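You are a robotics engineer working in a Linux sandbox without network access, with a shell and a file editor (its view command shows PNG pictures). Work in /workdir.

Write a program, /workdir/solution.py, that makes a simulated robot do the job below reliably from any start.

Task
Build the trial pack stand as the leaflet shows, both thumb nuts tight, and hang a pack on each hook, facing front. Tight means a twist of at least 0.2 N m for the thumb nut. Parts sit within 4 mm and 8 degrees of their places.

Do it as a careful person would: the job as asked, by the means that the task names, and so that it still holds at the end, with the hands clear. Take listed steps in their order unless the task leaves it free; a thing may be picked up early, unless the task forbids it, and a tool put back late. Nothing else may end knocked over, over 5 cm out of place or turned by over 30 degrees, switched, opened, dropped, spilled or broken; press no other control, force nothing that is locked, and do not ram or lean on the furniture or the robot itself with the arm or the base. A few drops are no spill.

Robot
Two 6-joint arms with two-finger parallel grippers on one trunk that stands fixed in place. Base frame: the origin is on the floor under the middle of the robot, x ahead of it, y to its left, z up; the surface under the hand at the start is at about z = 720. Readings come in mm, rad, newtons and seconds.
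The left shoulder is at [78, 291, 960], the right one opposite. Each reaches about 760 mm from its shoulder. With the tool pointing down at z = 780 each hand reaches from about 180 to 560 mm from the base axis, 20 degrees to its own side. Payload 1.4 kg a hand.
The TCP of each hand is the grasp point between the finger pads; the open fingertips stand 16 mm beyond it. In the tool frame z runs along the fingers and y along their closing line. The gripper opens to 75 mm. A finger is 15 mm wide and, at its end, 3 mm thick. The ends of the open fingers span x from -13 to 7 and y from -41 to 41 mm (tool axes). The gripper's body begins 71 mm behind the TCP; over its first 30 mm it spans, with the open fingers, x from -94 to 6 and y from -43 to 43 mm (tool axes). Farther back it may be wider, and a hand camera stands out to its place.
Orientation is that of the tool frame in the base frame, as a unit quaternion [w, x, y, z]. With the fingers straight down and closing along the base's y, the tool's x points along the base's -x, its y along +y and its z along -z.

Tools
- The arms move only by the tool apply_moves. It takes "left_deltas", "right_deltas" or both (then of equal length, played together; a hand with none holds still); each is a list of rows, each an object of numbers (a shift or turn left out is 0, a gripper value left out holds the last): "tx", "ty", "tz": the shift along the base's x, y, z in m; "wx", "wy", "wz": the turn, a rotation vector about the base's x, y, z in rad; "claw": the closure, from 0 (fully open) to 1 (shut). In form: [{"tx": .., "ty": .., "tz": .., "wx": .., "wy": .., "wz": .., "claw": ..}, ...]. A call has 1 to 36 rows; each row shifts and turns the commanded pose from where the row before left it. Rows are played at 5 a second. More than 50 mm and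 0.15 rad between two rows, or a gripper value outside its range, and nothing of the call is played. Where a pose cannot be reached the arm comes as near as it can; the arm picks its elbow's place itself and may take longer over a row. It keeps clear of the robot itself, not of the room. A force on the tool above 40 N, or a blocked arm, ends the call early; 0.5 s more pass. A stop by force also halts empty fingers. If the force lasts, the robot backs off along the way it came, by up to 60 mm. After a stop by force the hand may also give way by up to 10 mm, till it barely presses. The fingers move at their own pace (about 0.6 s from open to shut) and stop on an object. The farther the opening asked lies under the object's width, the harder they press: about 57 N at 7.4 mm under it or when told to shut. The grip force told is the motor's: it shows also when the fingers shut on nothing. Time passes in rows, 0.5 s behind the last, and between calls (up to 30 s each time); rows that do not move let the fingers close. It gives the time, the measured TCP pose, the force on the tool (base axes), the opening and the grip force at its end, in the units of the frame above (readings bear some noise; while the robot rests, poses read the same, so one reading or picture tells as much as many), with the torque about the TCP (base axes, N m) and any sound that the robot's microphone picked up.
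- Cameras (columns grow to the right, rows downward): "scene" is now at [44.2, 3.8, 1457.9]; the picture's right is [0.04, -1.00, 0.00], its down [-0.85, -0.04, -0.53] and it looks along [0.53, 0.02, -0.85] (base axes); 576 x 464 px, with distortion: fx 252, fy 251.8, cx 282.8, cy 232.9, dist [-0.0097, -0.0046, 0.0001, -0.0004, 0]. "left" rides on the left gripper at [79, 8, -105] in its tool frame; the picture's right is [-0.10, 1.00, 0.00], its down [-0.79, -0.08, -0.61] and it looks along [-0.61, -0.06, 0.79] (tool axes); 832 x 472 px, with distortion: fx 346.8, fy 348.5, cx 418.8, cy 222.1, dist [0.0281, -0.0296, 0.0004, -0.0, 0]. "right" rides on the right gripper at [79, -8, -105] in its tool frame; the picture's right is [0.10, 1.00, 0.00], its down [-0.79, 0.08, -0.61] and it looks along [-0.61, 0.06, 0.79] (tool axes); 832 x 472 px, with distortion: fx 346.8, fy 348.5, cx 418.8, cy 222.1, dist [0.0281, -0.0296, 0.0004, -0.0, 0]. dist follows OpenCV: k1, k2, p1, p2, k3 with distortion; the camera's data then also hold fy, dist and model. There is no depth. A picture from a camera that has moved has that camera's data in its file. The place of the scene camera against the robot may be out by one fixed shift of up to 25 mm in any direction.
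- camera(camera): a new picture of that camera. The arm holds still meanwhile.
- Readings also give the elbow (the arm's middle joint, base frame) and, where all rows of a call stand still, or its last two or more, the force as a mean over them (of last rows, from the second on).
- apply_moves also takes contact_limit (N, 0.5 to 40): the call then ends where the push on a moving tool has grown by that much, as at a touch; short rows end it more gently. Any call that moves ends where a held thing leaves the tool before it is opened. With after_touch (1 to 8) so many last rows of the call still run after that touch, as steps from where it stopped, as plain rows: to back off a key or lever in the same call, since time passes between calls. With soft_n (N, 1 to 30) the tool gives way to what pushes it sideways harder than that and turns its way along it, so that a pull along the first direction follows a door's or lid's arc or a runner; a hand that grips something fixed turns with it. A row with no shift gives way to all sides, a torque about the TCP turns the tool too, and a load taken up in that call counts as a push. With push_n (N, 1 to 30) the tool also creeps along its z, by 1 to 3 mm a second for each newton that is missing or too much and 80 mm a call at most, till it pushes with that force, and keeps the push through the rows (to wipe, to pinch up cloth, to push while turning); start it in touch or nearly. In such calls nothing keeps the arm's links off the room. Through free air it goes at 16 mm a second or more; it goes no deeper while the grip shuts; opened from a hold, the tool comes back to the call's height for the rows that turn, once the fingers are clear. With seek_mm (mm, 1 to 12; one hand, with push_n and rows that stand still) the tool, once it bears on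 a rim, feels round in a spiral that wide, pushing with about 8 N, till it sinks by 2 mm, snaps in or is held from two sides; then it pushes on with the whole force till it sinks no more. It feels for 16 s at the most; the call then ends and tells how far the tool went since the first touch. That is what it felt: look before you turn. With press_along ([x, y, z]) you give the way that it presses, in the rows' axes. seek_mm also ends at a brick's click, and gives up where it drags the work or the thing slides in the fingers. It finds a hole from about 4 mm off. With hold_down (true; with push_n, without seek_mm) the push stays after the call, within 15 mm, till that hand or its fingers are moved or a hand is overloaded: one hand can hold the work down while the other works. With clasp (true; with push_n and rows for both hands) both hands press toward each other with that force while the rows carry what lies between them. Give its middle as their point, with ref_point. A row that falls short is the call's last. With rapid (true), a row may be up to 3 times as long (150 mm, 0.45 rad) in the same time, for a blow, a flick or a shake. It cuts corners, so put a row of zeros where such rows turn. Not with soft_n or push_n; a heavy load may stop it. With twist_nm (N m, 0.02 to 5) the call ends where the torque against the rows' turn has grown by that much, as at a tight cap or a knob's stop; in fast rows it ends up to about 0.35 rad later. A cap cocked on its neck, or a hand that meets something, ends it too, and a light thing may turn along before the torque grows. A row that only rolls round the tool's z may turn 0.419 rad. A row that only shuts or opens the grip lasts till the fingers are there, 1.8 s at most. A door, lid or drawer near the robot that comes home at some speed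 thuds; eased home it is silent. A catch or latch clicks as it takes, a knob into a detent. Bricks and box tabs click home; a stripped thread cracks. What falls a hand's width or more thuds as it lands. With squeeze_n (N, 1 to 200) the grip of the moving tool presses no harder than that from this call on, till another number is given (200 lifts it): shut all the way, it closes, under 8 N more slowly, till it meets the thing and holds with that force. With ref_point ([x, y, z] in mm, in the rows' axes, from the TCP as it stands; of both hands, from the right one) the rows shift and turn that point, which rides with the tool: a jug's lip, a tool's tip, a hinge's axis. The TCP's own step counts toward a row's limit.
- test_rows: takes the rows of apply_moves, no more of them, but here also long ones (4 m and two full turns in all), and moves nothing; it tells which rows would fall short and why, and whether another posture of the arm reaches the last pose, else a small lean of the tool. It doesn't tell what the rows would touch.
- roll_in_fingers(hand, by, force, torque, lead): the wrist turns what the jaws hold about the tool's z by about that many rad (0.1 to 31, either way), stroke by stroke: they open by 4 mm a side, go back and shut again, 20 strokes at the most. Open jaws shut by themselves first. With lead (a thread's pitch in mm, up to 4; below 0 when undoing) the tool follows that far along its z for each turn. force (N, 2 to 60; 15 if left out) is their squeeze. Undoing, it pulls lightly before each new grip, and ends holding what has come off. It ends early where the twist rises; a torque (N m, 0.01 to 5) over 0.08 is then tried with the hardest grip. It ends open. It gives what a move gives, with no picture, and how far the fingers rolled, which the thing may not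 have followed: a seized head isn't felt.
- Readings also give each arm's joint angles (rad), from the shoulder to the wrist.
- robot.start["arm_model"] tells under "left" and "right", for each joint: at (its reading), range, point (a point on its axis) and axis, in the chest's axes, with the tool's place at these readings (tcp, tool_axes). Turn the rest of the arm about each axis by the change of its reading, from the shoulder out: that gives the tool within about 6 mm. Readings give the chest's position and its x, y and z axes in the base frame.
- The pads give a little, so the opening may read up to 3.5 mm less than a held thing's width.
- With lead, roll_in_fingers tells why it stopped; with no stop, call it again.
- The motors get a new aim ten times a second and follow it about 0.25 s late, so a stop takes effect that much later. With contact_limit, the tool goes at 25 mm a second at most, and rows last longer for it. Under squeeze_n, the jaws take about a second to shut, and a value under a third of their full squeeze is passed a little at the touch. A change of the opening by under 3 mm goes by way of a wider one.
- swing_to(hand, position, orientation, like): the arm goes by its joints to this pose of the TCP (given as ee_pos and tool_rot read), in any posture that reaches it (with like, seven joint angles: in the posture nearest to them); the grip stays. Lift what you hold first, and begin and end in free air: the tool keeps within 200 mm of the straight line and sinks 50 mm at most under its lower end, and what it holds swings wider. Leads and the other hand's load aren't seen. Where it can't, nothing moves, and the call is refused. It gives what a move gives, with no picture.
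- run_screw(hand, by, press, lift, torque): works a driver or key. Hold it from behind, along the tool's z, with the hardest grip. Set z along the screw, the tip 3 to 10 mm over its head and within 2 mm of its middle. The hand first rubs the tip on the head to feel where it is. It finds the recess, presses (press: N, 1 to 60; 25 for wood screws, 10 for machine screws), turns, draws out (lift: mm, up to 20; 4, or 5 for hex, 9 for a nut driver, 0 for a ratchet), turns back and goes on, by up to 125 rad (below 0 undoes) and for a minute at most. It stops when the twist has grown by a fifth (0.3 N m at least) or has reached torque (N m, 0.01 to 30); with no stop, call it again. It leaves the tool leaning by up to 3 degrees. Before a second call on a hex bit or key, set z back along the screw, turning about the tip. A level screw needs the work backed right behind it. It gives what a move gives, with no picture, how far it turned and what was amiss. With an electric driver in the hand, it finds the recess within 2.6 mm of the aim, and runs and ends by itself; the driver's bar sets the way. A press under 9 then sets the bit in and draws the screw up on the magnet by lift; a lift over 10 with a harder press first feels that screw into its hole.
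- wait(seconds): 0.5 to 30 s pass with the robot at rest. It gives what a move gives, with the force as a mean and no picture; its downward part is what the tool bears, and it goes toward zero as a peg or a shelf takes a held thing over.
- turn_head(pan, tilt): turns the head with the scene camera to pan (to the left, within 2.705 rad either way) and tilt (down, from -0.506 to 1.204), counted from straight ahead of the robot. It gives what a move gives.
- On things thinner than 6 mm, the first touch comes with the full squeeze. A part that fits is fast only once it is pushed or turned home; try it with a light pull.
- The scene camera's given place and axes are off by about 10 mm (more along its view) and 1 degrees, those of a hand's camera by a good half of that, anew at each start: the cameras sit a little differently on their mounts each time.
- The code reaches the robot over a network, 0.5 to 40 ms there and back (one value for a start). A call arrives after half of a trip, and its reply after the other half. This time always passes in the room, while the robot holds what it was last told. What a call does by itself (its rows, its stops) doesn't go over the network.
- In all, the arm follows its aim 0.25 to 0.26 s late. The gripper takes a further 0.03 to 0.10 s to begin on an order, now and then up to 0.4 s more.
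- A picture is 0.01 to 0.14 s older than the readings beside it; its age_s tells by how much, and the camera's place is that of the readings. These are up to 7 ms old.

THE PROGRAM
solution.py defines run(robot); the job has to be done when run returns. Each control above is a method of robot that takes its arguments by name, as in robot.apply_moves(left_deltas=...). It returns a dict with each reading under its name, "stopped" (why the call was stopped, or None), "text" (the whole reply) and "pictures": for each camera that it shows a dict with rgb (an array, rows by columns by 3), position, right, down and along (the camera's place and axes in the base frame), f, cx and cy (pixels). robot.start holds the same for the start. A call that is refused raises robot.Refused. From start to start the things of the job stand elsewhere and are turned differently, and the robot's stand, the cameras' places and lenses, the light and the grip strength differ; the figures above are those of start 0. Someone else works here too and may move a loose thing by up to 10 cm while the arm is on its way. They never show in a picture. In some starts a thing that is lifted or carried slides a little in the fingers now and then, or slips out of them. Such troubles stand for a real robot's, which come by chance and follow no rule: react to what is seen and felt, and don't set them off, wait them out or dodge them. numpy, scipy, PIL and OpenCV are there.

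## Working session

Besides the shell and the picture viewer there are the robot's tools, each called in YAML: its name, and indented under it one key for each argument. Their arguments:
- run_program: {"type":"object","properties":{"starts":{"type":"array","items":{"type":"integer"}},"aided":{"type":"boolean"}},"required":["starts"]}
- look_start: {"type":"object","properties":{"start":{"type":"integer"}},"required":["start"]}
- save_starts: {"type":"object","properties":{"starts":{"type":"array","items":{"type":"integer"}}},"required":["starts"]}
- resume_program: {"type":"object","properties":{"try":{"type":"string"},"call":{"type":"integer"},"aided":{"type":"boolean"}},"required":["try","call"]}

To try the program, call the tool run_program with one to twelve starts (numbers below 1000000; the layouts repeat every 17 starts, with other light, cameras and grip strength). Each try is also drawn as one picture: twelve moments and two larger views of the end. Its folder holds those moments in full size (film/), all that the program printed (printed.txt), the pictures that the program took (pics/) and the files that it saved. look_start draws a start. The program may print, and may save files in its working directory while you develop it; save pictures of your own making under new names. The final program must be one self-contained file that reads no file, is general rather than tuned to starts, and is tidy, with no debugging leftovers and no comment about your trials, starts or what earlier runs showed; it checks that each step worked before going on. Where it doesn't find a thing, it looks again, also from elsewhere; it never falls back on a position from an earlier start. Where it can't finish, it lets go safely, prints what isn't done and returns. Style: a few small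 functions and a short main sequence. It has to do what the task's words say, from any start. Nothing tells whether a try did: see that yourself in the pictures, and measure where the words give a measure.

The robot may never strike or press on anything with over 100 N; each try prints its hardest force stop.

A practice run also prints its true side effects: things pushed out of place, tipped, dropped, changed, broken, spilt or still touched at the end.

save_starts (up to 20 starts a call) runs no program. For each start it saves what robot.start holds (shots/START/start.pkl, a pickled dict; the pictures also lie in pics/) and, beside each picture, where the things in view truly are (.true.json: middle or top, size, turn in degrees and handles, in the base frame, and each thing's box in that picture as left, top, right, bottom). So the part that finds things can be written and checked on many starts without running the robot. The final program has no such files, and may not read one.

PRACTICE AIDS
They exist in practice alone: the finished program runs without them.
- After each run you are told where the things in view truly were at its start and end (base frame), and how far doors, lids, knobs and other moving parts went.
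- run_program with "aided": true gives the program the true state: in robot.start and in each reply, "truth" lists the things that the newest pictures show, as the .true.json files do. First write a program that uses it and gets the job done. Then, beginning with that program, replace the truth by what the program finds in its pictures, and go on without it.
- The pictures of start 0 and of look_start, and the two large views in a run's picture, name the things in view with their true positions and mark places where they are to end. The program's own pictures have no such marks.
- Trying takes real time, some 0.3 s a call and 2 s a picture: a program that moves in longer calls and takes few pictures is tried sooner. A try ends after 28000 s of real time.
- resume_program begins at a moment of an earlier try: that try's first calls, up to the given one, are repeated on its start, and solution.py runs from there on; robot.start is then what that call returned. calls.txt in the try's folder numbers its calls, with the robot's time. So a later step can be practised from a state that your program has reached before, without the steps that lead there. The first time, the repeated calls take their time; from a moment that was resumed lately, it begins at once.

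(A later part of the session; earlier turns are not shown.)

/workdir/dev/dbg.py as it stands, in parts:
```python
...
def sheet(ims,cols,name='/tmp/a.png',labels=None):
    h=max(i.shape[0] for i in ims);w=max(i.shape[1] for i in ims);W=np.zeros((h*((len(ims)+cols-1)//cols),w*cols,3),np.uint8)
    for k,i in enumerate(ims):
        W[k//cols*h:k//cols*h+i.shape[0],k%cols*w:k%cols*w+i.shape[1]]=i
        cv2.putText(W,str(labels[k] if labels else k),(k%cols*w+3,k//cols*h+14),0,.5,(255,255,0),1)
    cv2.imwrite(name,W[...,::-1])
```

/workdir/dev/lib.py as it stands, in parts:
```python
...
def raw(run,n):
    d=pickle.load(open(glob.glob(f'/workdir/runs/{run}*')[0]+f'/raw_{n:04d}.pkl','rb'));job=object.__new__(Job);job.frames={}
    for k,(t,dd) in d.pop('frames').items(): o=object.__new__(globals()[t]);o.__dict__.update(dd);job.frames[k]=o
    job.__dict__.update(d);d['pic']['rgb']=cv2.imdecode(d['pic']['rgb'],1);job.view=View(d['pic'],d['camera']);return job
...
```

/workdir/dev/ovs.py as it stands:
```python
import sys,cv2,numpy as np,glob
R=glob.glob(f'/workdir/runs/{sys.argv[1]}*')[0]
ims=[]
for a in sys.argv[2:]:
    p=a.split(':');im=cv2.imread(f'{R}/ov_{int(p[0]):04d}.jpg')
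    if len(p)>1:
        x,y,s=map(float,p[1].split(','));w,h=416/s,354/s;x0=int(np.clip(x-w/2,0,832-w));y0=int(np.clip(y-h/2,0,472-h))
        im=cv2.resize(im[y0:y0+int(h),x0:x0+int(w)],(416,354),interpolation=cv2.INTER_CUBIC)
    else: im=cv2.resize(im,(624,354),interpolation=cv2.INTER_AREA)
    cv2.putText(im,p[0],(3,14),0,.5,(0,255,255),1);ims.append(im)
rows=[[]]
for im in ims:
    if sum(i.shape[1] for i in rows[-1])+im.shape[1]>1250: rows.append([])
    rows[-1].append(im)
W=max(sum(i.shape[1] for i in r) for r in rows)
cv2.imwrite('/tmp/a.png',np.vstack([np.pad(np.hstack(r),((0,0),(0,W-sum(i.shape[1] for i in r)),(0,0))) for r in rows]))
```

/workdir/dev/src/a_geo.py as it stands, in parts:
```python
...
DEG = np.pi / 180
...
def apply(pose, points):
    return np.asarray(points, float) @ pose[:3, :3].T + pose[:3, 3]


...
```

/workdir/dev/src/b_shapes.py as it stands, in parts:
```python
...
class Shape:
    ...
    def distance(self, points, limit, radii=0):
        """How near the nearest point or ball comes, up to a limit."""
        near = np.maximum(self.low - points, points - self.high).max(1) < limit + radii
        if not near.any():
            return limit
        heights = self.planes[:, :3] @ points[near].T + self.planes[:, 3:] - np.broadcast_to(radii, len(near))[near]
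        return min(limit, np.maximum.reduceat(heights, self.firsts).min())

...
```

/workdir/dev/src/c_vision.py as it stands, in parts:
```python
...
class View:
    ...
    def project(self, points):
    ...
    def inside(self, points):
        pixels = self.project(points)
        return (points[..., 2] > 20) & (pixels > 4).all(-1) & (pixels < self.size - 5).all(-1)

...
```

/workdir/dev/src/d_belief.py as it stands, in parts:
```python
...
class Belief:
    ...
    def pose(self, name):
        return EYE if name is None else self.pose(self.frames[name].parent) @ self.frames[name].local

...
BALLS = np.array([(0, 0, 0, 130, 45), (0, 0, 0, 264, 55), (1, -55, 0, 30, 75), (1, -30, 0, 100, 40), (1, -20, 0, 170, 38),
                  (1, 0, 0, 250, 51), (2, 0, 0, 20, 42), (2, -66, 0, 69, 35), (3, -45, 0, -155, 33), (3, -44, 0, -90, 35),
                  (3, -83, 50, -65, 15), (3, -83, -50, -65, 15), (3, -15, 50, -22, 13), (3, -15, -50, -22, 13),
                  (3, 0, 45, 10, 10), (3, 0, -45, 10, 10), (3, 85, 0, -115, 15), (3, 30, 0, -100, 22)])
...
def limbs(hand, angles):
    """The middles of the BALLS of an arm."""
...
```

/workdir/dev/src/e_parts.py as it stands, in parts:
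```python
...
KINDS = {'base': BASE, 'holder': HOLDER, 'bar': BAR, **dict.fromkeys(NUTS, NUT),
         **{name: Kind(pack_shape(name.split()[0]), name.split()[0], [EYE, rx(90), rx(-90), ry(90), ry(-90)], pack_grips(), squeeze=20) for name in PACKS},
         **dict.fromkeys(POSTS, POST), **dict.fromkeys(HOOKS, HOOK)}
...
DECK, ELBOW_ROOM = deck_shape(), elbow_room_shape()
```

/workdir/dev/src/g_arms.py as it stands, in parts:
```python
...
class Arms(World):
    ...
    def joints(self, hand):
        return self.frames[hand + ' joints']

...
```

run_program:
  starts: [7,9,10,11]
  aided: true

```text
start 7: the program ran to its end; ended at 1424 s after 920 calls; force stops 0; side effects: hooks bar on the floor; picture: runs/048_start7/film.png
truly, at the start (base frame, mm): stand base middle [420.0, 123.0, 739.0], turned 80.0 degrees; stand post middle [471.0, -107.0, 809.0], turned -66.0 degrees; stand post middle [504.0, -179.0, 809.0], turned -66.0 degrees; crossbar middle [274.0, 142.0, 731.0], turned -81.0 degrees; display hook middle [347.0, -83.0, 727.0], turned -141.0 degrees; vitamin d pack middle [391.0, 462.0, 767.0], turned -15.0 degrees; display hook middle [402.0, -182.0, 755.0], turned -66.0 degrees; probiotic pack middle [196.0, 243.0, 767.0], turned -45.0 degrees; display hook middle [424.0, -229.0, 755.0], turned -66.0 degrees; melatonin pack middle [426.0, 312.0, 767.0], turned -94.0 degrees; thumb nut middle [205.0, 139.0, 728.0], turned -4.0 degrees; thumb nut middle [249.0, -34.0, 728.0], turned -143.0 degrees; parts holder middle [433.0, -168.0, 742.0], turned -66.0 degrees; biotin bottle middle [255.0, -340.0, 758.0], turned -105.0 degrees; ginkgo bottle middle [355.0, -340.0, 761.0], turned -90.0 degrees; leaflet middle [658.0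, 26.0, 853.0], turned -89.0 degrees
truly, at the end (base frame, mm): stand base middle [408.0, 106.0, 739.0], turned -108.0 degrees; stand post middle [474.0, 213.0, 807.0], turned -18.0 degrees; stand post middle [399.0, -19.0, 807.0], turned -18.0 degrees; display hook middle [275.0, 430.0, 730.0], turned 99.0 degrees; vitamin d pack middle [391.0, 462.0, 767.0], turned -15.0 degrees; display hook middle [402.0, -182.0, 755.0], turned -65.0 degrees; probiotic pack middle [196.0, 243.0, 767.0], turned -45.0 degrees; display hook middle [424.0, -229.0, 755.0], turned -65.0 degrees; melatonin pack middle [291.0, -108.0, 767.0], turned -158.0 degrees; thumb nut middle [205.0, 139.0, 728.0], turned -4.0 degrees; thumb nut middle [249.0, -34.0, 728.0], turned -143.0 degrees; magnesium bottle middle [225.0, -425.0, 764.0], turned -80.0 degrees; brown carton left bottom flap middle [245.0, -580.0, 728.0], turned to 0.0 degrees (shut 90.0, open 0.0); turmeric bottle middle [315.0, -425.0, 763.0], turned -65.0 degrees; brown carton front bottom flap middle [241.0, -610.0, 722.0], turned to 0.0 degrees (shut 90.0, open 0.0); biotin bottle middle [255.0, -340.0, 758.0], turned -105.0 degrees
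truly, parts that move: brown carton left bottom flap turns from 90 (shut) to 0 (open) degrees: 0 at the start, 0 to 0 on the way, 0 at the end; brown carton front bottom flap turns from 90 (shut) to 0 (open) degrees: 0 at the start, 0 to 0 on the way, 0 at the end
Setback: the bar is not where it was.
Setback: the seat of the right post is not to be seen.
Setback: the seat of the right post is not to be seen.
Setback: the arm was stopped: stopped in row 11 (left hand): the held thing left the tool; the commanded pose is now the measured one.
Setback: the bar cannot be found.
Setback: the bar cannot be found.
Setback: the bar cannot be found.
Setback: the bar cannot be found.
Setback: the bar cannot be found.
Setback: the bar cannot be found.
Not done: bar, first nut, second nut, first hook, second hook, third hook, orange pack, green pack, blue pack.
calls 920 time 1240

start 9: the program ran to its end; ended at 1475 s after 1112 calls; force stops 1, the hardest at 40 N; side effects: none; picture: runs/048_start9/film.png
truly, at the start (base frame, mm): stand base middle [544.0, 116.0, 739.0], turned -102.0 degrees; stand post middle [522.0, -89.0, 809.0], turned -79.0 degrees; stand post middle [537.0, -168.0, 809.0], turned -79.0 degrees; crossbar middle [315.0, 39.0, 731.0], turned -81.0 degrees; display hook middle [395.0, -65.0, 731.0], turned 40.0 degrees; vitamin d pack middle [263.0, 409.0, 767.0], turned -119.0 degrees; display hook middle [437.0, -146.0, 755.0], turned -79.0 degrees; probiotic pack middle [305.0, 240.0, 767.0], turned -90.0 degrees; display hook middle [447.0, -197.0, 755.0], turned -79.0 degrees; melatonin pack middle [373.0, 319.0, 767.0], turned 48.0 degrees; thumb nut middle [240.0, 327.0, 728.0], turned -22.0 degrees; thumb nut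 middle [243.0, 115.0, 728.0], turned 99.0 degrees; turmeric bottle middle [365.0, -425.0, 763.0], turned -65.0 degrees; cranberry bottle middle [455.0, -425.0, 762.0], turned -98.0 degrees; magnesium bottle middle [275.0, -425.0, 764.0], turned -80.0 degrees; ginkgo bottle middle [405.0, -340.0, 761.0], turned -90.0 degrees
truly, at the end (base frame, mm): stand base middle [408.0, 95.0, 739.0], turned -107.0 degrees; stand post middle [471.0, 204.0, 807.0], turned -18.0 degrees; stand post middle [402.0, -30.0, 807.0], turned -18.0 degrees; crossbar middle [436.0, 87.0, 869.0], turned -106.0 degrees; display hook middle [430.0, 166.0, 868.0], turned -106.0 degrees; vitamin d pack middle [430.0, 166.0, 825.0], turned -106.0 degrees; display hook middle [409.0, 96.0, 868.0], turned -106.0 degrees; probiotic pack middle [407.0, 97.0, 825.0], turned -107.0 degrees; display hook middle [388.0, 25.0, 868.0], turned -106.0 degrees; melatonin pack middle [388.0, 25.0, 825.0], turned -107.0 degrees; thumb nut middle [471.0, 204.0, 886.0], turned 139.0 degrees; thumb nut middle [401.0, -30.0, 886.0], turned 135.0 degrees; magnesium bottle middle [275.0, -425.0, 764.0], turned -80.0 degrees; brown carton left bottom flap middle [295.0, -580.0, 728.0], turned to 0.0 degrees (shut 90.0, open 0.0); brown carton front bottom flap middle [291.0, -610.0, 722.0], turned to 0.0 degrees (shut 90.0, open 0.0); biotin bottle middle [305.0, -340.0, 758.0], turned -105.0 degrees
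truly, parts that move: brown carton left bottom flap turns from 90 (shut) to 0 (open) degrees: 0 at the start, 0 to 0 on the way, 0 at the end; brown carton front bottom flap turns from 90 (shut) to 0 (open) degrees: 0 at the start, 0 to 0 on the way, 0 at the end
Setback: the base is not where it was.
The first nut is tight: it bears 0.36 N m.
The second nut is tight: it bears 0.37 N m.
Setback: the first hook is not where it was.
The stand is built and the packs hang on it.
calls 1112 time 1364

start 10: the program ran to its end; ended at 1927 s after 1367 calls; force stops 0; side effects: none; picture: runs/048_start10/film.png
truly, at the start (base frame, mm): stand base middle [446.0, 56.0, 739.0], turned 76.0 degrees; stand post middle [389.0, -181.0, 809.0], turned -104.0 degrees; stand post middle [370.0, -259.0, 809.0], turned -104.0 degrees; crossbar middle [268.0, 68.0, 731.0], turned -89.0 degrees; display hook middle [301.0, -147.0, 755.0], turned -104.0 degrees; vitamin d pack middle [352.0, 393.0, 767.0], turned -40.0 degrees; display hook middle [289.0, -197.0, 755.0], turned -104.0 degrees; probiotic pack middle [184.0, 240.0, 767.0], turned -118.0 degrees; display hook middle [276.0, -248.0, 755.0], turned -104.0 degrees; melatonin pack middle [433.0, 268.0, 767.0], turned -106.0 degrees; thumb nut middle [318.0, 160.0, 728.0], turned -170.0 degrees; thumb nut middle [197.0, -55.0, 728.0], turned 65.0 degrees; parts holder middle [322.0, -205.0, 742.0], turned -104.0 degrees; biotin bottle middle [255.0, -390.0, 758.0], turned -105.0 degrees; ginkgo bottle middle [355.0, -390.0, 761.0], turned -90.0 degrees; leaflet middle [678.0, 64.0, 853.0], turned -89.0 degrees
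truly, at the end (base frame, mm): stand base middle [412.0, 38.0, 739.0], turned -96.0 degrees; stand post middle [456.0, 155.0, 807.0], turned -8.0 degrees; stand post middle [429.0, -87.0, 807.0], turned -99.0 degrees; crossbar middle [442.0, 34.0, 869.0], turned -96.0 degrees; display hook middle [422.0, 110.0, 868.0], turned -96.0 degrees; vitamin d pack middle [421.0, 109.0, 826.0], turned -97.0 degrees; display hook middle [414.0, 37.0, 868.0], turned -96.0 degrees; probiotic pack middle [184.0, 240.0, 767.0], turned -118.0 degrees; display hook middle [406.0, -36.0, 868.0], turned -96.0 degrees; melatonin pack middle [433.0, 268.0, 767.0], turned -106.0 degrees; thumb nut middle [455.0, 155.0, 886.0], turned -122.0 degrees; thumb nut middle [429.0, -87.0, 886.0], turned -163.0 degrees; magnesium bottle middle [225.0, -475.0, 764.0], turned -80.0 degrees; biotin bottle middle [255.0, -390.0, 758.0], turned -105.0 degrees; turmeric bottle middle [315.0, -475.0, 763.0], turned -65.0 degrees; brown carton left bottom flap middle [245.0, -630.0, 728.0], turned to 0.0 degrees (shut 90.0, open 0.0)
truly, parts that move: brown carton left bottom flap turns from 90 (shut) to 0 (open) degrees: 0 at the start, 0 to 0 on the way, 0 at the end
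Setback: the green pack cannot be found.
Setback: the base is not where it was.
The first nut is tight: it bears 0.37 N m.
The second nut is tight: it bears 0.43 N m.
Setback: the arm was stopped: stopped in row 1 (left hand): the arm was blocked (forearm on something outside); the commanded pose is now the measured one.
Setback: the arm was stopped: stopped in row 1 (left hand): the arm was blocked (forearm on something outside); the commanded pose is now the measured one.
Setback: the arm was stopped: stopped in row 1 (left hand): the arm was blocked (forearm on something outside); the commanded pose is now the measured one.
Setback: the arm was stopped: stopped in row 17 (left hand): the arm was blocked (forearm on something outside); the commanded pose is now the measured one.
Setback: the green pack cannot be found.
Setback: the green pack cannot be found.
Setback: the green pack cannot be found.
Not done: green pack, blue pack.
calls 1367 time 1669

start 11: the program ran to its end; ended at 1390 s after 1047 calls; force stops 0; side effects: none; picture: runs/048_start11/film.png
truly, at the start (base frame, mm): stand base middle [473.0, 30.0, 739.0], turned 64.0 degrees; stand post middle [495.0, -220.0, 809.0], turned -72.0 degrees; stand post middle [519.0, -296.0, 809.0], turned -72.0 degrees; crossbar middle [320.0, -11.0, 731.0], turned -90.0 degrees; display hook middle [402.0, -237.0, 755.0], turned -72.0 degrees; vitamin d pack middle [356.0, 326.0, 767.0], turned -63.0 degrees; display hook middle [403.0, -287.0, 740.0], turned -99.0 degrees; probiotic pack middle [360.0, 228.0, 767.0], turned -125.0 degrees; display hook middle [434.0, -336.0, 755.0], turned -72.0 degrees; melatonin pack middle [522.0, 237.0, 767.0], turned 101.0 degrees; thumb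 nut middle [249.0, 3.0, 728.0], turned 21.0 degrees; thumb nut middle [238.0, -62.0, 728.0], turned -125.0 degrees; parts holder middle [450.0, -276.0, 742.0], turned -72.0 degrees; biotin bottle middle [305.0, -440.0, 758.0], turned -105.0 degrees; ginkgo bottle middle [405.0, -440.0, 761.0], turned -90.0 degrees
truly, at the end (base frame, mm): stand base middle [404.0, -15.0, 739.0], turned -86.0 degrees; stand post middle [424.0, 109.0, 807.0], turned -88.0 degrees; stand post middle [443.0, -134.0, 807.0], turned -88.0 degrees; crossbar middle [434.0, -12.0, 869.0], turned -85.0 degrees; display hook middle [399.0, 60.0, 868.0], turned -85.0 degrees; vitamin d pack middle [399.0, 60.0, 825.0], turned -86.0 degrees; display hook middle [405.0, -15.0, 868.0], turned -85.0 degrees; probiotic pack middle [405.0, -16.0, 825.0], turned -85.0 degrees; display hook middle [411.0, -87.0, 868.0], turned -85.0 degrees; melatonin pack middle [410.0, -87.0, 825.0], turned -86.0 degrees; thumb nut middle [424.0, 109.0, 886.0], turned 4.0 degrees; thumb nut middle [443.0, -134.0, 886.0], turned -116.0 degrees; magnesium bottle middle [275.0, -525.0, 764.0], turned -80.0 degrees; biotin bottle middle [305.0, -440.0, 758.0], turned -105.0 degrees; turmeric bottle middle [365.0, -525.0, 763.0], turned -65.0 degrees; brown carton left bottom flap middle [295.0, -680.0, 728.0], turned to 0.0 degrees (shut 90.0, open 0.0)
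truly, parts that move: brown carton left bottom flap turns from 90 (shut) to 0 (open) degrees: 0 at the start, 0 to 0 on the way, 0 at the end
Setback: the base is not where it was.
Setback: the seat of the right post is not to be seen.
The first nut is tight: it bears 0.34 N m.
The second nut is tight: it bears 0.36 N m.
The stand is built and the packs hang on it.
calls 1047 time 1290
```

```bash
cd /workdir/dev; ./lg 048_start7 'checkpoint right post' 170 | head -150
```

```text
==== checkpoint right post call 429
#429 fit right post
#429 fetch right post [397.5 -19.3 728.3] [ 0. 0. 42.]
#429 plan right post [ 0.2 0.2 42. ] 
#429 grasp right post right grip(p30 w14 b0)
#429 travel left [ 135.2 506.7 1000. ]
#431 travel right [ 472.6 -195.1 892.3] 
 #434 right basb:67 holh:82 rigp:72 sup40
 #438 right basb:64 holh:76 rigp:72 lefp:72 sup54
#449 check_load right
 #450 right basb:67 lefp:69 rigp:73 holh:64 sup51
#450 plan right post [ 0.2 0.2 42. ] 
#450 present right
#450 travel right [398.7 -18.7 891.4]
#452 check_load right
 #453 right basb:92 grep:73 rigp:86 firn:83 sup69
#453 engage right 
#453 watch right 
#453 travel left [160.1 44.5 893.6] 
 #456 left lefp:78 holh:42 basb:30 blup:0 rigp:87 sup32
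 ray az -16 el -22 d 411
 WATCH [ 3.9 -0.7 24.5] [-0.2 -1.3 -0.4] sd 1.17 ERR [ 1.4 0.6 -2.9]
#456 travel left [160.1 44.5 893.6] 
 #459 left lefp:78 holh:0 basb:27 blup:0 rigp:85 sup29
 ray az -15 el -22 d 410
 WATCH [ 3.9 -0.8 28.6] [-0.2 -1.2 -0.2] sd 1.08 ERR [1.5 0.6 2.2]
 !! watch the seat of the right post is not to be seen
==== checkpoint setback call 459
#459 recover
#459 check_load right
 #460 right basb:92 grep:75 rigp:88 firn:81 lefp:61 sup72
==== checkpoint right post call 460
#460 fit right post
#460 fetch right post [397.9 -19.5 728.2] [ 0. 0. 42.]
#460 plan right post [ 0.2 0.2 42. ] 
#460 travel left [ 135.2 506.7 1000. ]
#462 present right
#462 travel right [398.4 -19.7 891.8]
#464 check_load right
 #465 right basb:91 grep:73 rigp:87 firn:81 lefp:55 sup68
#465 engage right 
#465 watch right 
#465 travel left [243.8 22. 920. ] 
 #468 left basb:87 holh:83 blup:91 lefp:59 sech:80 rigp:95 sup88
 ray az -16 el -37 d 357
 WATCH [-0.2 -0.4 25.1] [ 0.1 -0.5 0.2] sd 0.85 ERR [0.7 0.3 1.7]
#468 travel left [184.7 103.5 893.6] 
 #471 left basb:47 blup:56 lefp:79 rigp:76 sup69
 ray az -30 el -22 d 411
 WATCH [-0.2 -0.5 25.1] [ 0.1 -0.4 0.2] sd 0.76 ERR [0.9 0.2 1.7]
#471 travel left [151.7 -19.6 893.6] 
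 #474 left basb:21 holh:0 rigp:81 blup:0 sup22
 ray az -0 el -22 d 409
 WATCH [-0. -0.5 22.9] [ 0. -0.8 0.1] sd 1.67 ERR [ 0.5 0.2 -0.6]
 !! watch the seat of the right post is not to be seen
==== checkpoint setback call 474
#474 recover
#474 check_load right
 #475 right basb:92 grep:74 rigp:83 firn:82 lefp:44 sup72
==== checkpoint right post call 475
#475 fit right post
#475 fetch right post [397.9 -19.8 728.1] [ 0. 0. 42.]
#475 plan right post [ 0.2 0.2 42. ] 
#475 travel left [ 135.2 506.7 1000. ]
#477 present right
#477 travel right [398.1 -21.1 892.2]
#479 check_load right
 #480 right basb:91 grep:74 rigp:84 firn:83 lefp:- sup71
#480 engage right 
#480 watch right 
#480 travel left [202.1 32.9 952.7] 
 #483 left basb:90 holh:82 blup:90 lefp:58 rigp:94 secn:96 sup89
 ray az -16 el -37 d 413
 WATCH [-2.2 -0.2 27.6] [0.2 1.1 0.1] sd 0.94 ERR [0.6 1.4 1.1]
#483 travel left [160. 43.9 893.5] 
 #486 left lefp:80 holh:0 basb:24 blup:0 rigp:92 sup28
 ray az -15 el -22 d 409
 WATCH [-1.8 -0.1 23.4] [0.2 1. 0.1] sd 0.77 ERR [ 0.8 1.5 -3.1]
#486 travel left [325. 106.6 852.5] 
 #489 left holh:89 blup:92 basb:85 rigp:84 secn:90 sup77
 ray az -60 el -22 d 300
 WATCH [-2.4 0.1 27.7] [0.2 1. 0. ] sd 1.31 ERR [0.2 1.6 1.2]
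#490 sink right 
 #498 left basb:86 rigp:80 sup78
 #499 right basb:66 rigp:81 lefp:78 sup39
 GLANCE [ 0.2 -0.2 5.7] [ 0. 0.6 -0.1] sd 0.93 ERR [-0.4 0.5 1.2]
#499 sink right 
 #504 left basb:86 rigp:82 sup78
 GLANCE [-0.5 -0.5 -8.2] [ 0.1 0.7 -0. ] sd 1.27 ERR [-0.8 0.1 1.2]
#504 sink right 
#509 release right 
#509 let_go right grip(p30 w14 b0)
 #512 right basb:79 rigp:71 lefp:74 firn:81 sup47
 #513 left holh:88 blup:92 basb:85 rigp:78 secn:91 sup77
 TRUE right post [399.0, -19.0, 807.0] -18.0 0 err [-0.5 -1.6 -0.2] -108.2
REL right post [ 0.1 0.1 0. -0.2 0.5 -0.1] sd [0.4 0.3 0.5 0.2 0.3 1.1]
==== checkpoint bar call 513
#513 fit bar
#513 fetch bar [436.5 96.3 857.2] [ 0. 0. 42.]
#513 plan bar [ 0.2 0.1 42. ] 
#513 grasp bar left grip(p10 w6 b7)
#513 travel right [ 135.2 -506.7 1000. ]
#515 travel left [455.6 489.6 803.6] 
 #518 left barb:79 basb:76 orap:76 lefp:69 sup75
 #522 left orap:73 basb:75 barb:75 lefp:71 sup71
#528 check_load left
 #529 left basb:72 orap:73 barb:84 lefp:72 sup68
#529 plan bar [ 0.2 0.1 42. ] 
#529 present left
#529 travel left [461.9 172.7 933.4]
 !! travel the arm was stopped: stopped in row 11 (left hand): the held thing left the tool; the commanded pose is now the measured one
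==== checkpoint setback call 531
#531 recover
#531 check_load left
 !! check_load the bar has slipped out of the hand
==== checkpoint bar call 531
#531 fit bar
#531 examine base
#531 travel left [343.8 88.1 876. ] 
 #534 left basb:87 holh:85 rigp:82 sech:83 lefp:- sup75
 ray az 13 el -52 d 282
#534 examine bar
#534 travel left [480.7 398. 847.4] 
 #537 left barb:1 basb:- orap:-
 ray az 15 el -37 d 280
#537 travel left [506.3 493.9 847.4] 
 #540 left basb:82 barb:1 lefp:81 orap:89 sup69
 ray az -46 el -37 d 278
#540 locate bar
#540 travel left [511.4 408. 857.6] 
 #543 left 
 ray az 14 el -52 d 279
#543 spot bar 
 -> False
#543 travel left [ 135.2 506.7 1000. ]
#546 spot bar 
 -> True
#546 travel left [228. 533.4 869.1] 
 #549 left firh:77 barb:23 basb:68 orap:72 sup70
 ray az 14 el -52 d 282
#549 spot bar 
 -> False
#549 spot bar 
 -> True
#549 travel left [320.8 484.5 869.1] 
 #552 left barb:48 orap:87
 ray az 89 el -52 d 280
#552 spot bar 
 -> True
#552 examine bar 
```

```bash
cd /workdir/dev; grep -n '#52[0-9] \|#53[01] ' ../runs/048_start7/log.txt | grep apply | cut -c1-230; python3 ovs.py 048_start7 518 522 529 456; grep -n 'bar' ../runs/048_start7/log.txt | grep -v barb | head -30 | cut -c1-150
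```

```text
888:    #520 apply l n1 [  1.7  -0.8 -12.6   0.3  -0.    0.3] {'contact_limit': 22} [459.0, 484.4, 779.4] F [-0.2, -0.2, 1.3] w 25.7 Tz -0.01 0.0 
889:    #521 apply l n1 [  2.7  -1.3 -13.2   0.1   0.4  -0.1] {'contact_limit': 22} [460.4, 483.1, 766.5] F [-4.8, -1.6, 2.1] w 25.7 Tz -0.03 0.0 
893:    #523 apply l n1 [  2.8  -0.9 -13.1   0.   -0.1   0.1] {'contact_limit': 22} [464.6, 481.3, 752.1] F [-5.9, -1.6, 1.0] w 25.7 Tz -0.02 0.1 
894:    #524 apply l n1 [  1.3  -0.1 -11.9   0.1  -0.1   0.1] {'contact_limit': 22} [466.0, 481.8, 740.1] F [-5.6, -2.3, 0.9] w 25.7 Tz -0.07 0.0 
896:    #525 apply l n2 [0. 0. 0. 0. 0. 0.] {'squeeze_n': 200} [466.5, 481.5, 740.1] F [-0.5, 0.0, 2.3] w 5.5 Tz -0.05 59.4 
898:    #526 apply l n1 [ 0.1  0.1 15.   0.  -0.   0. ]  [465.9, 480.8, 750.7] F [4.6, 2.4, -4.5] w 5.5 Tz -0.05 58.7 
899:    #527 apply l n1 [ 0.8  0.8 19.3  0.1 -0.5 -0.1]  [466.9, 483.0, 769.6] F [0.9, 0.1, -4.8] w 5.5 Tz 0.02 58.5 
900:    #528 apply l n1 [-0.2 -1.3 15.4  0.1  0.1 -0.2]  [466.3, 480.9, 785.9] F [0.6, 0.3, -3.7] w 5.5 Tz 0.01 59.1 
907:    #531 apply l n24 [  -6.8 -301.7  147.7   21.3    2.5  -84.6]  [505.9, 462.0, 990.5] F [1.8, 1.8, 2.6] w 0.0 Tz -0.01 45.2 stopped in row 11 (left hand): the held thing left the tool; the commanded pose is now the measured 
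12:18s #8 spot  bar
114:118s #63 put_aside bar 
115:118s #63 plan bar  [0. 0. 0.] 
116:118s #63 grasp bar left grip(p30 w6 b7)
121:  !! grasp the bar is not where it was
131:134s #70 put_aside bar 
132:134s #70 examine bar
141:146s #76 locate bar
146:150s #79 spot  bar 
152:157s #82 spot  bar 
154:159s #82 examine bar 
159:166s #85 plan bar  [0. 0. 0.] 
160:166s #85 grasp bar left grip(p30 w6 b7)
186:179s #103 plan bar  [0. 0. 0.] 
876:==== checkpoint bar call 513
877:600s #513 fit bar
878:600s #513 fetch bar [436.5  96.3 857.2] [ 0.  0. 42.]
879:600s #513 plan bar  [ 0.2  0.1 42. ] 
880:601s #513 grasp bar left grip(p10 w6 b7)
904:614s #529 plan bar  [ 0.2  0.1 42. ] 
912:  !! check_load the bar has slipped out of the hand
913:==== checkpoint bar call 531
914:616s #531 fit bar
920:619s #534 examine bar
929:628s #540 locate bar
934:632s #543 spot  bar 
938:636s #546 spot  bar 
944:646s #549 spot  bar 
946:647s #549 spot  bar 
952:656s #552 spot  bar 
```

View /tmp/a.png

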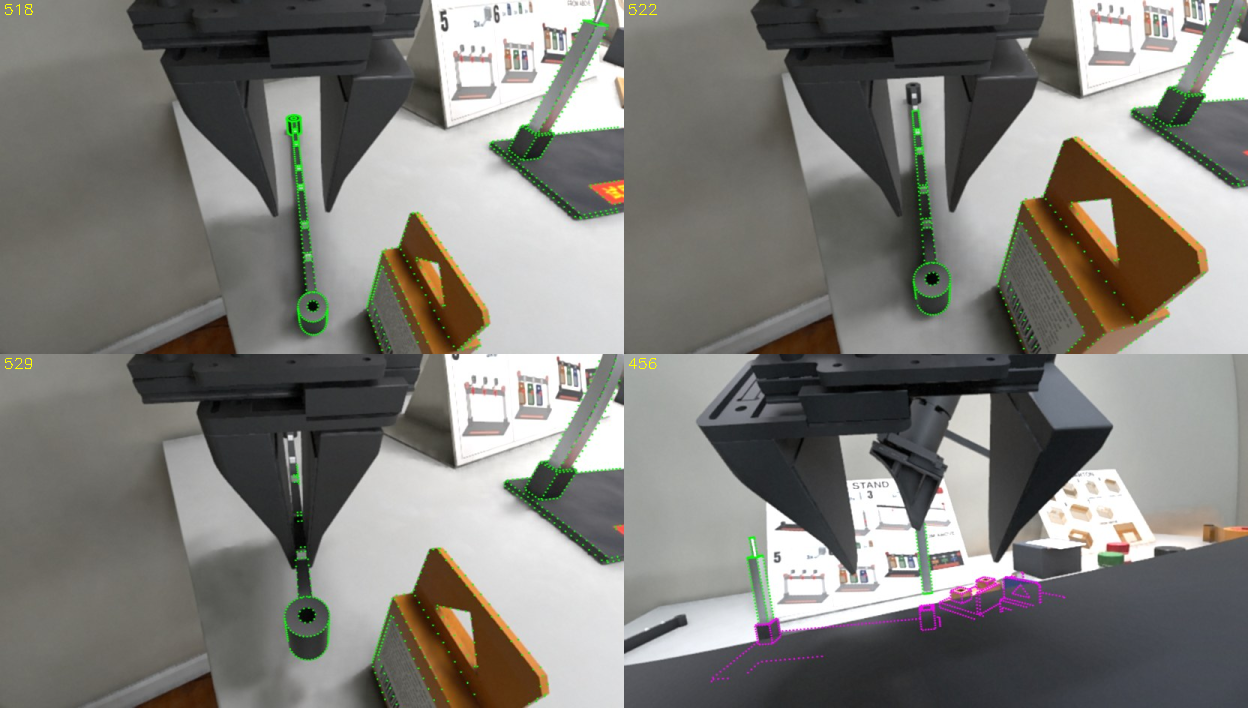

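```bash
cd /workdir/dev; ./lg 048_start10 'checkpoint green pack' 200 | head -70; grep -n 'blocked' ../runs/048_start10/log.txt | grep apply | cut -c1-200; ./lg 048_start10 'checkpoint take_stock' 120 | grep -n -A42 'examine green\|locate green' | head -90
```

```text
==== checkpoint green pack call 1040
#1040 fit green pack
#1040 examine green pack
#1040 travel left [192.7 234. 919.9] 
 #1043 left basb:89 grep:66 sup88
 ray az -39 el -82 d 273
#1043 travel left [192.9 233.9 919.9] 
 #1046 left grep:65 basb:85 sup75
 ray az -42 el -82 d 270
#1046 travel left [193. 233.9 920. ] 
 #1049 left grep:0 basb:87 sup82
 ray az -39 el -83 d 270
#1049 fetch green pack [415.7 38.6 778.8] [ 0. -45. 8.]
#1049 examine green pack
#1049 travel left [193. 233.9 920. ] 
 #1052 left grep:0 basb:85 sup76
 ray az -41 el -83 d 270
#1052 travel left [193. 233.9 920. ] 
 #1055 left grep:0 basb:84 sup74
 ray az -40 el -83 d 270
#1055 locate green pack
#1055 travel left [242. 303.6 857.6] 
 #1058 left basb:76 orap:85 blup:91 barb:71 lefp:68 sech:75 firh:80 sup65
 ray az -108 el -53 d 271
#1058 spot green pack 
 -> True
#1058 travel left [194.3 236.6 919.2] 
 #1061 left grep:70 basb:88 blup:90 sup85
 ray az -26 el -83 d 271
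#1061 spot green pack 
 -> False
#1061 travel left [ 135.2 506.7 1000. ]
#1064 spot green pack 
 -> True
#1064 travel left [219.3 259.3 831.7] 
 #1067 left basb:70 grep:0 rigp:80 sup68
 ray az -19 el -83 d 207
#1067 spot green pack 
 -> False
#1067 spot green pack 
 -> True
#1067 travel left [219.3 259.3 831.7] 
 #1070 left grep:37 basb:76 rigp:83 sup72
 ray az -16 el -82 d 205
#1070 spot green pack 
 -> False
#1070 travel left [193.8 372.8 925.9] 
 #1073 left 
 ray az -36 el -83 d 325
#1073 spot green pack 
 -> False
#1073 travel left [347.1 152. 857.6] 
 #1076 left basb:84 holh:79 orap:89 lefp:66 rigp:67 firh:85 sup75
 ray az -62 el -53 d 270
#1076 spot green pack 
 -> False
#1076 travel left [379.1 285. 857.6] 
 #1079 left basb:74 orap:85 blup:88 lefp:73 firh:74 barb:74 sup75
 ray az -2 el -53 d 271
#1079 spot green pack 
 -> False
#1079 travel left [ 135.2 506.7 1000. ]
#1081 travel right [ 470.5 -165.8 900.5] 
 #1084 right basb:86 rigp:87 thih:74 sup82
 ray az 61 el -53 d 329
#1084 spot green pack 
 -> False
#1084 travel right [ 135.2 -506.7 1000. ]
#1086 travel left [229.5 235.8 900.5] 
 #1089 left basb:83 rigp:63 orap:93 thih:79 sech:85 sup80
1885:    #1105 apply l n1 [ -9.8   4.7 -12.6   0.6   0.6  -0.3] {'contact_limit': 22} [222.1, 212.5, 814.7] F [-1.7, 2.7, 14.9] w 67.6 Tz -0.02 0.1 stopped in row 1 (left hand): the arm was blocked (f
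1925:    #1127 apply l n1 [ -6.3   3.4 -17.2  -0.2  -0.6   0.1] {'contact_limit': 22} [202.3, 221.9, 836.9] F [-2.8, 1.0, 10.0] w 67.6 Tz 0.02 0.1 stopped in row 1 (left hand): the arm was blocked (fo
1971:    #1154 apply l n1 [-10.4   5.  -12.7   0.5   0.6  -0.3] {'contact_limit': 22} [222.4, 212.6, 817.2] F [-3.0, 2.6, 14.4] w 67.6 Tz -0.04 0.0 stopped in row 1 (left hand): the arm was blocked (f
2004:    #1171 apply l n17 [  19.9  -28.6 -106.9   18.    21.7  -57. ]  [222.7, 211.6, 824.4] F [1.5, 0.3, 8.6] w 67.6 Tz -0.01 0.0 stopped in row 17 (left hand): the arm was blocked (forearm on somet
25:#39 locate green pack
26-#39 travel left [ 135.2 506.7 1000. ]
27-#42 spot green pack 
28- -> True
29-#42 travel left [197.4 240.6 919.1] 
30- #45 left barb:73 basb:83 grep:0 orap:96 firn:94 blup:80 sup82
31- ray az 3 el -83 d 270
32-#45 spot green pack 
33- -> False
34-#45 spot green pack 
35- -> False
36-#45 travel left [304.1 420. 857.6] 
37- #48 left basb:61 orap:76 blup:91 firn:89 barb:89 sup67
38- ray az -3 el -53 d 272
39-#48 spot green pack 
40- -> False
41-#48 travel left [448.4 106.6 857.6] 
42- #51 left basb:85 holh:82 rigp:61 lefp:66 firh:81 sech:81 barb:76 sup86
43- ray az -47 el -53 d 269
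44-#51 spot green pack 
45- -> True
46-#51 travel left [521.4 130.3 891.8] 
47- #54 left grep:0 basb:-
48- ray az -16 el -37 d 346
49-#54 spot green pack 
50- -> False
51-#54 travel left [438. 216.4 857.6] 
52- #57 left blup:82 orap:82 basb:75 sup80
53- ray az 73 el -53 d 274
54-#57 spot green pack 
55- -> False
56-#57 travel left [ 135.2 506.7 1000. ]
57-#59 travel right [ 319.9 -345.1 900.5] 
58- #62 right holh:81 rigp:77 lefp:71 sech:84 thih:80 firh:68
59- ray az 47 el -53 d 329
60-#62 spot green pack 
61- -> False
62-#62 travel right [ 236.6 -101.6 857.6] 
63- #65 right barb:83 basb:85 firn:87 secn:86 sup51
64- ray az 137 el -53 d 273
65-#65 spot green pack 
66- -> False
67-#65 travel right [ 135.2 -506.7 1000. ]
--
113:#95 locate green pack
114-#95 travel left [ 135.2 506.7 1000. ]
115-#98 spot green pack 
116- -> True
117-#98 travel left [198. 244.5 919.1] 
118- #101 left basb:76 barb:71 grep:0 orap:91 blup:93 firn:95 sup79
119- ray az 20 el -82 d 270
120-#101 spot green pack 
121- -> False
122-#101 spot green pack 
123- -> False
124-#101 travel left [313. 452.9 857.6] 
125- #104 left barb:79 basb:88 orap:86 blup:80 firn:91 sup85
126- ray az -32 el -53 d 272
127-#104 spot green pack 
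128- -> False
129-#104 travel left [426.4 57. 857.6] 
130- #107 left basb:78 holh:85 lefp:67 sup77
131- ray az -18 el -53 d 271
132-#107 spot green pack 
133- -> False
134-#107 travel left [ 135.2 506.7 1000. ]
135-#109 travel right [ 294.3 -300.6 900.5] 
136- #112 right basb:81 holh:81 barb:67 rigp:77 firh:78 sech:81 thih:71 secn:88 lefp:- sup85
137- ray az 17 el -53 d 327
138-#112 spot green pack 
139- -> False
140-#112 travel right [ 135.2 -506.7 1000. ]
141-#114 travel left [445. 237. 870.] 
142- #117 left blup:78 basb:79 orap:92 sup84
143- ray az 86 el -67 d 272
144-#117 spot green pack 
145- -> False
146-#117 travel left [ 135.2 506.7 1000. ]
147-#119 travel right [ 185. -154.1 900.5] 
148- #122 right basb:82 barb:69 holh:88 firh:73 secn:86 sup80
149- ray az 91 el -53 d 328
150-#122 spot green pack 
151- -> False
152-#122 travel right [ 183.1 -368.1 925.9] 
153- #125 right holh:81 rigp:74 firh:81 thih:73 sech:81 lefp:66
154- ray az -32 el -83 d 326
155-#125 spot green pack 
--
168:#133 examine green pack 
169-#133 travel left [194.1 237. 919.2] 
```

```bash
cd /workdir/dev; ./lg 048_start10 '^#1089 \|#1089 spot' 140 | head -48; python3 ovs.py 048_start10 45 1043 1058 1101 1067 1103 2>&1 | tail -1; ls ../runs/048_start10/ov_11[0-3]*
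```

```text
#1089 spot green pack 
 -> True
#1089 travel left [194.1 235.4 919.1] 
 #1092 left grep:72 basb:89 blup:76 sup86
 ray az -27 el -83 d 272
#1092 spot green pack 
 -> True
#1092 examine green pack 
#1092 travel left [194.1 236.4 919.1] 
 #1095 left grep:41 basb:81 blup:75 sup86
 ray az -26 el -83 d 270
#1095 travel left [193.8 236.3 919.1] 
 #1098 left grep:70 basb:90 blup:82 sup88
 ray az -26 el -82 d 270
#1098 travel left [223.9 280. 987. ] 
 #1101 left basb:89 grep:66 orap:74 firh:76 sech:68 sup84
 ray az -138 el -68 d 346
#1101 plan green pack [-44.9 5.1 6.7] 
#1101 grasp green pack left grip(p-40 w48 b0)
#1101 travel left [220.4 220.4 816.8] 
 #1104 left grep:75 blup:81
==== checkpoint setback call 1105
#1105 recover
==== checkpoint green pack call 1105
#1105 fit green pack
#1105 examine base
#1105 travel left [348.6 54.5 876.2] 
 #1108 left basb:80 holh:81 blup:81 orap:65 barb:70 sech:84 lefp:69 rigp:- thih:63 firn:76 sup64
 ray az -17 el -53 d 269
#1108 examine green pack
#1108 travel left [187.3 230.6 919. ] 
 #1111 left blup:91 grep:78 basb:75 firn:85 barb:- sup50
 ray az -70 el -82 d 270
#1111 travel left [193.5 234.5 919. ] 
 #1114 left basb:88 grep:63 sup85
 ray az -44 el -82 d 271
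#1114 travel left [195.1 240.2 919. ] 
 #1117 left grep:74 basb:88 thih:81 sup89
 ray az -10 el -83 d 270
#1117 fetch green pack [415.7 38.2 778.7] [ 0. -45. 8.]
#1117 examine green pack
#1117 travel left [195.1 242.6 919.1] 
 #1120 left basb:81 grep:70 sech:83 barb:79 thih:79 blup:79 sup78
 ray az 2 el -82 d 270
#1120 travel left [194.1 233.7 919.1] 
 #1123 left grep:0 basb:88 sup86
 ray az -38 el -83 d 271
#1123 plan green pack [-44.9 5. 6.8] 

../runs/048_start10/ov_1101.jpg
../runs/048_start10/ov_1104.jpg
../runs/048_start10/ov_1108.jpg
../runs/048_start10/ov_1111.jpg
../runs/048_start10/ov_1114.jpg
../runs/048_start10/ov_1117.jpg
../runs/048_start10/ov_1120.jpg
../runs/048_start10/ov_1123.jpg
../runs/048_start10/ov_1126.jpg
../runs/048_start10/ov_1132.jpg
../runs/048_start10/ov_1135.jpg
../runs/048_start10/ov_1138.jpg
```

```bash
cd /workdir/dev; python3 ovs.py 048_start10 45 1043 1058 1101 1067 1104; grep -n '#110[2-5] ' ../runs/048_start10/log.txt | cut -c1-260; grep -n '^110[3-5]\| 110[3-5] ' ../runs/048_start10/calls.txt | cut -c1-300; ls ../runs/048_start10/film
```

```text
1882:    #1103 apply l n20 [  -7.3  -61.1 -177.8   24.7   34.2  105.9]  [217.5, 214.7, 817.3] F [-2.3, 3.5, 20.2] w 67.6 Tz 0.05 0.1 
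1883:   #1104 left camera grep:75 blup:81
1884:1381s #1104 glide left [196.6 232.2 787.5]
1885:    #1105 apply l n1 [ -9.8   4.7 -12.6   0.6   0.6  -0.3] {'contact_limit': 22} [222.1, 212.5, 814.7] F [-1.7, 2.7, 14.9] w 67.6 Tz -0.02 0.1 stopped in row 1 (left hand): the arm was blocked (forearm on something outside); the commanded pose is now the 
1888:1383s #1105 recover
1890:1383s #1105 fit green pack
1891:1383s #1105 examine base
1892:1383s #1105 travel left [348.6  54.5 876.2] 
1103:1103 1504.3 s apply_moves
1104:1104 1504.3 s camera
1105:1105 1505.9 s apply_moves
00_0s.png
01_54s.png
02_117s.png
03_178s.png
04_287s.png
05_448s.png
06_693s.png
07_858s.png
08_1068s.png
09_1328s.png
10_1681s.png
11_1927s.png
```

View /tmp/a.png

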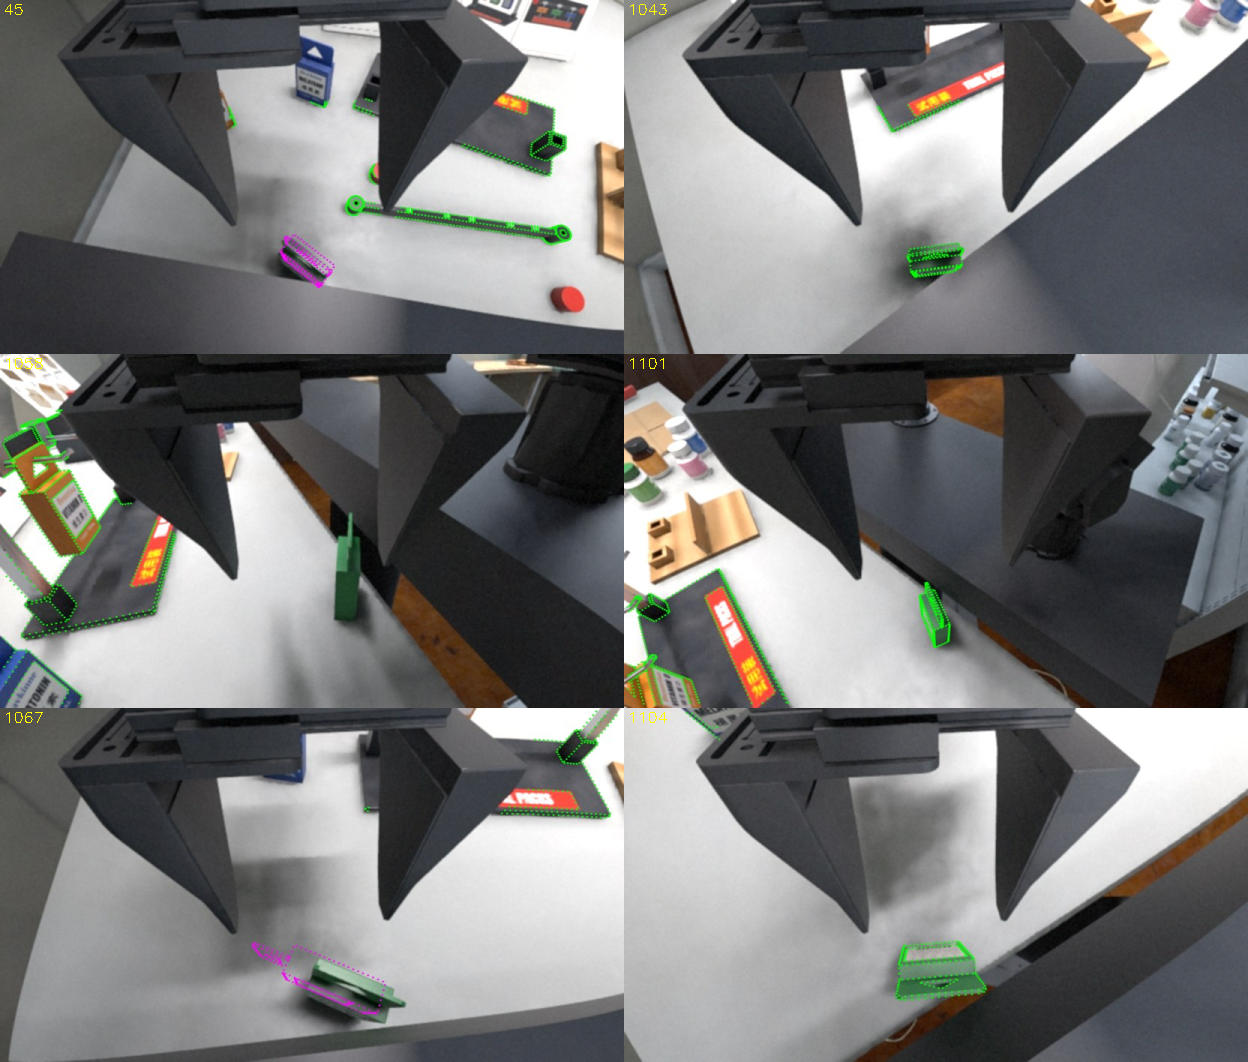

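```bash
cd /workdir/dev; cat > /tmp/t13.py <<'E'
import sys;sys.path.insert(0,'/workdir/dev')
from lib import *
j=raw('048_start10',1104);a=j.joints('left').angles;print(a/DEG)
L=limbs('left',a)
for b,p in zip(BALLS,L):
    near=sorted((round(KINDS[n].shape.distance(apply(inv(j.pose(n)),p[None]),300)-b[4]),n) for n in j.parts)[:2]
    print(b,p,near,'deck',round(DECK.distance(p[None],300)-b[4]))
E
python3 /tmp/t13.py; cd ../runs/048_start10; grep -n '1[56][0-9][0-9]\.[0-9] s' calls.txt | sed -n '1p;$p'; python3 -c "
import cv2,numpy as np
a=[cv2.imread('film/'+f) for f in ('10_1681s.png','09_1328s.png')];print(a[0].shape);cv2.imwrite('/tmp/a.png',np.hstack(a))"
```

```text
[-26.9  38.2 112.   66.2   0.9  -2.8]
[  0   0   0 130  45] [ 149.5  254.5 1062.1] [(203, 'green pack'), (213, 'first hook')] deck 17
[  0   0   0 264  55] [ 223.4  216.9 1167.4] [(214, 'first nut'), (224, 'left post')] deck 112
[  1 -55   0  30  75] [ 277.4  189.5 1183.6] [(211, 'first nut'), (221, 'left post')] deck 109
[  1 -30   0 100  40] [ 304.2  175.9 1115.6] [(155, 'first hook'), (172, 'second hook')] deck 160
[  1 -20   0 170  38] [ 340.7  157.3 1057.9] [(109, 'first hook'), (123, 'first nut')] deck 168
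[  1   0   0 250  51] [376.9 138.9 986.2] [(39, 'first nut'), (48, 'first hook')] deck 160
[ 2  0  0 20 42] [367.7 143.6 968.5] [(38, 'first hook'), (38, 'first nut')] deck 160
[  2 -66   0  69  35] [389.1 132.7 889.9] [(-11, 'first hook'), (-2, 'orange pack')] deck 188
[   3  -45    0 -155   33] [333.8 160.7 915.3] [(36, 'first hook'), (48, 'orange pack')] deck 135
[  3 -44   0 -90  35] [298.2 177.6 863.6] [(50, 'first hook'), (66, 'blue pack')] deck 97
[  3 -83  50 -65  15] [334.1 217.1 821.2] [(56, 'blue pack'), (75, 'orange pack')] deck 153
[  3 -83 -50 -65  15] [293.1 125.9 819.5] [(68, 'first hook'), (76, 'base')] deck 112
[  3 -15  50 -22  13] [260.8 249.9 826.9] [(41, 'green pack'), (102, 'base')] deck 82
[  3 -15 -50 -22  13] [219.9 158.7 825.3] [(47, 'green pack'), (121, 'first hook')] deck 41
[ 3  0 45 10 10] [230.6 258.3 810. ] [(14, 'green pack'), (136, 'base')] deck 55
[  3   0 -45  10  10] [193.7 176.2 808.5] [(19, 'green pack'), (141, 'first hook')] deck 18
[   3   85    0 -115   15] [216.4 212.6 960.3] [(131, 'green pack'), (167, 'blue pack')] deck 91
[   3   30    0 -100   22] [249.  198.8 915.6] [(80, 'green pack'), (125, 'blue pack')] deck 61
1103:1103 1504.3 s apply_moves
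1246:1246 1697.9 s test_rows
(400, 640, 3)
```

View /tmp/a.png

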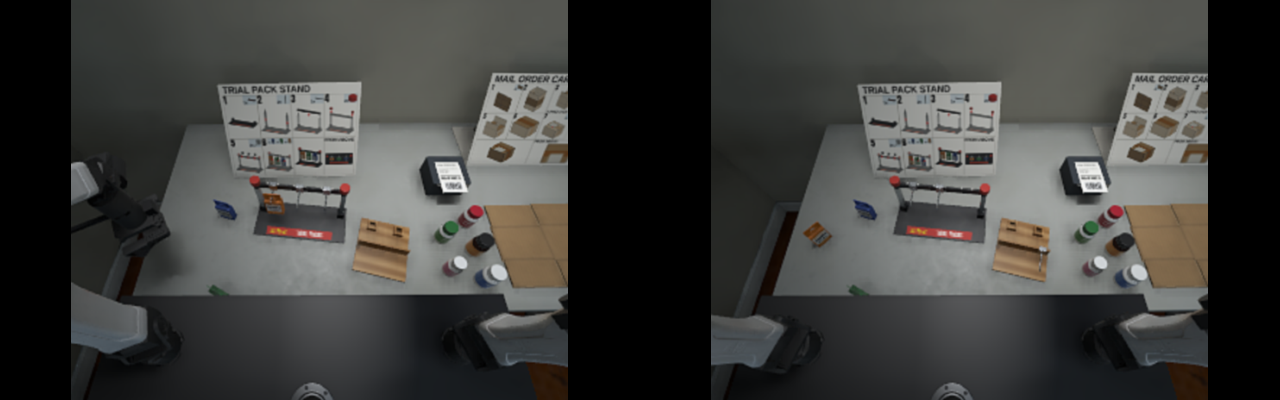

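```bash
cd /workdir/dev; cat > /tmp/t14.py <<'E'
import sys;sys.path.insert(0,'/workdir/dev')
from lib import *
ims=[]
for R,n in (('048_start7',456),('048_start7',474),('048_start10',1058),('048_start10',1101),('048_start10',1067),('048_start10',45)):
    j=raw(R,n);v=j.view;im=(255*np.clip(v.image/235,0,1)**.6).astype(np.uint8);B=inv(j.pose(v.camera));print(j.pose(v.camera)[:3,3])
    for (x,z),c in (((160,846),(255,0,0)),((160,811),(255,255,0)),((140,720),(0,255,255))):
        P=apply(B,[(x,y,z) for y in range(-520,521,8)]);P=P[v.inside(P)]
        for p in v.project(P): cv2.circle(im,tuple(p.round().astype(int)),2,c,-1)
    ims.append(cv2.resize(im[::-1,::-1],None,fx=.75,fy=.75))
sheet(ims,2)
E
python3 /tmp/t14.py
```

```text
[ 31.7  84.3 913.2]
[ 19.5 -17.8 914.1]
[274.9 395.7 937. ]
[ 280.1  327.8 1087.2]
[174.6 267.6 949.3]
[ 152.9  235.8 1035.4]
```

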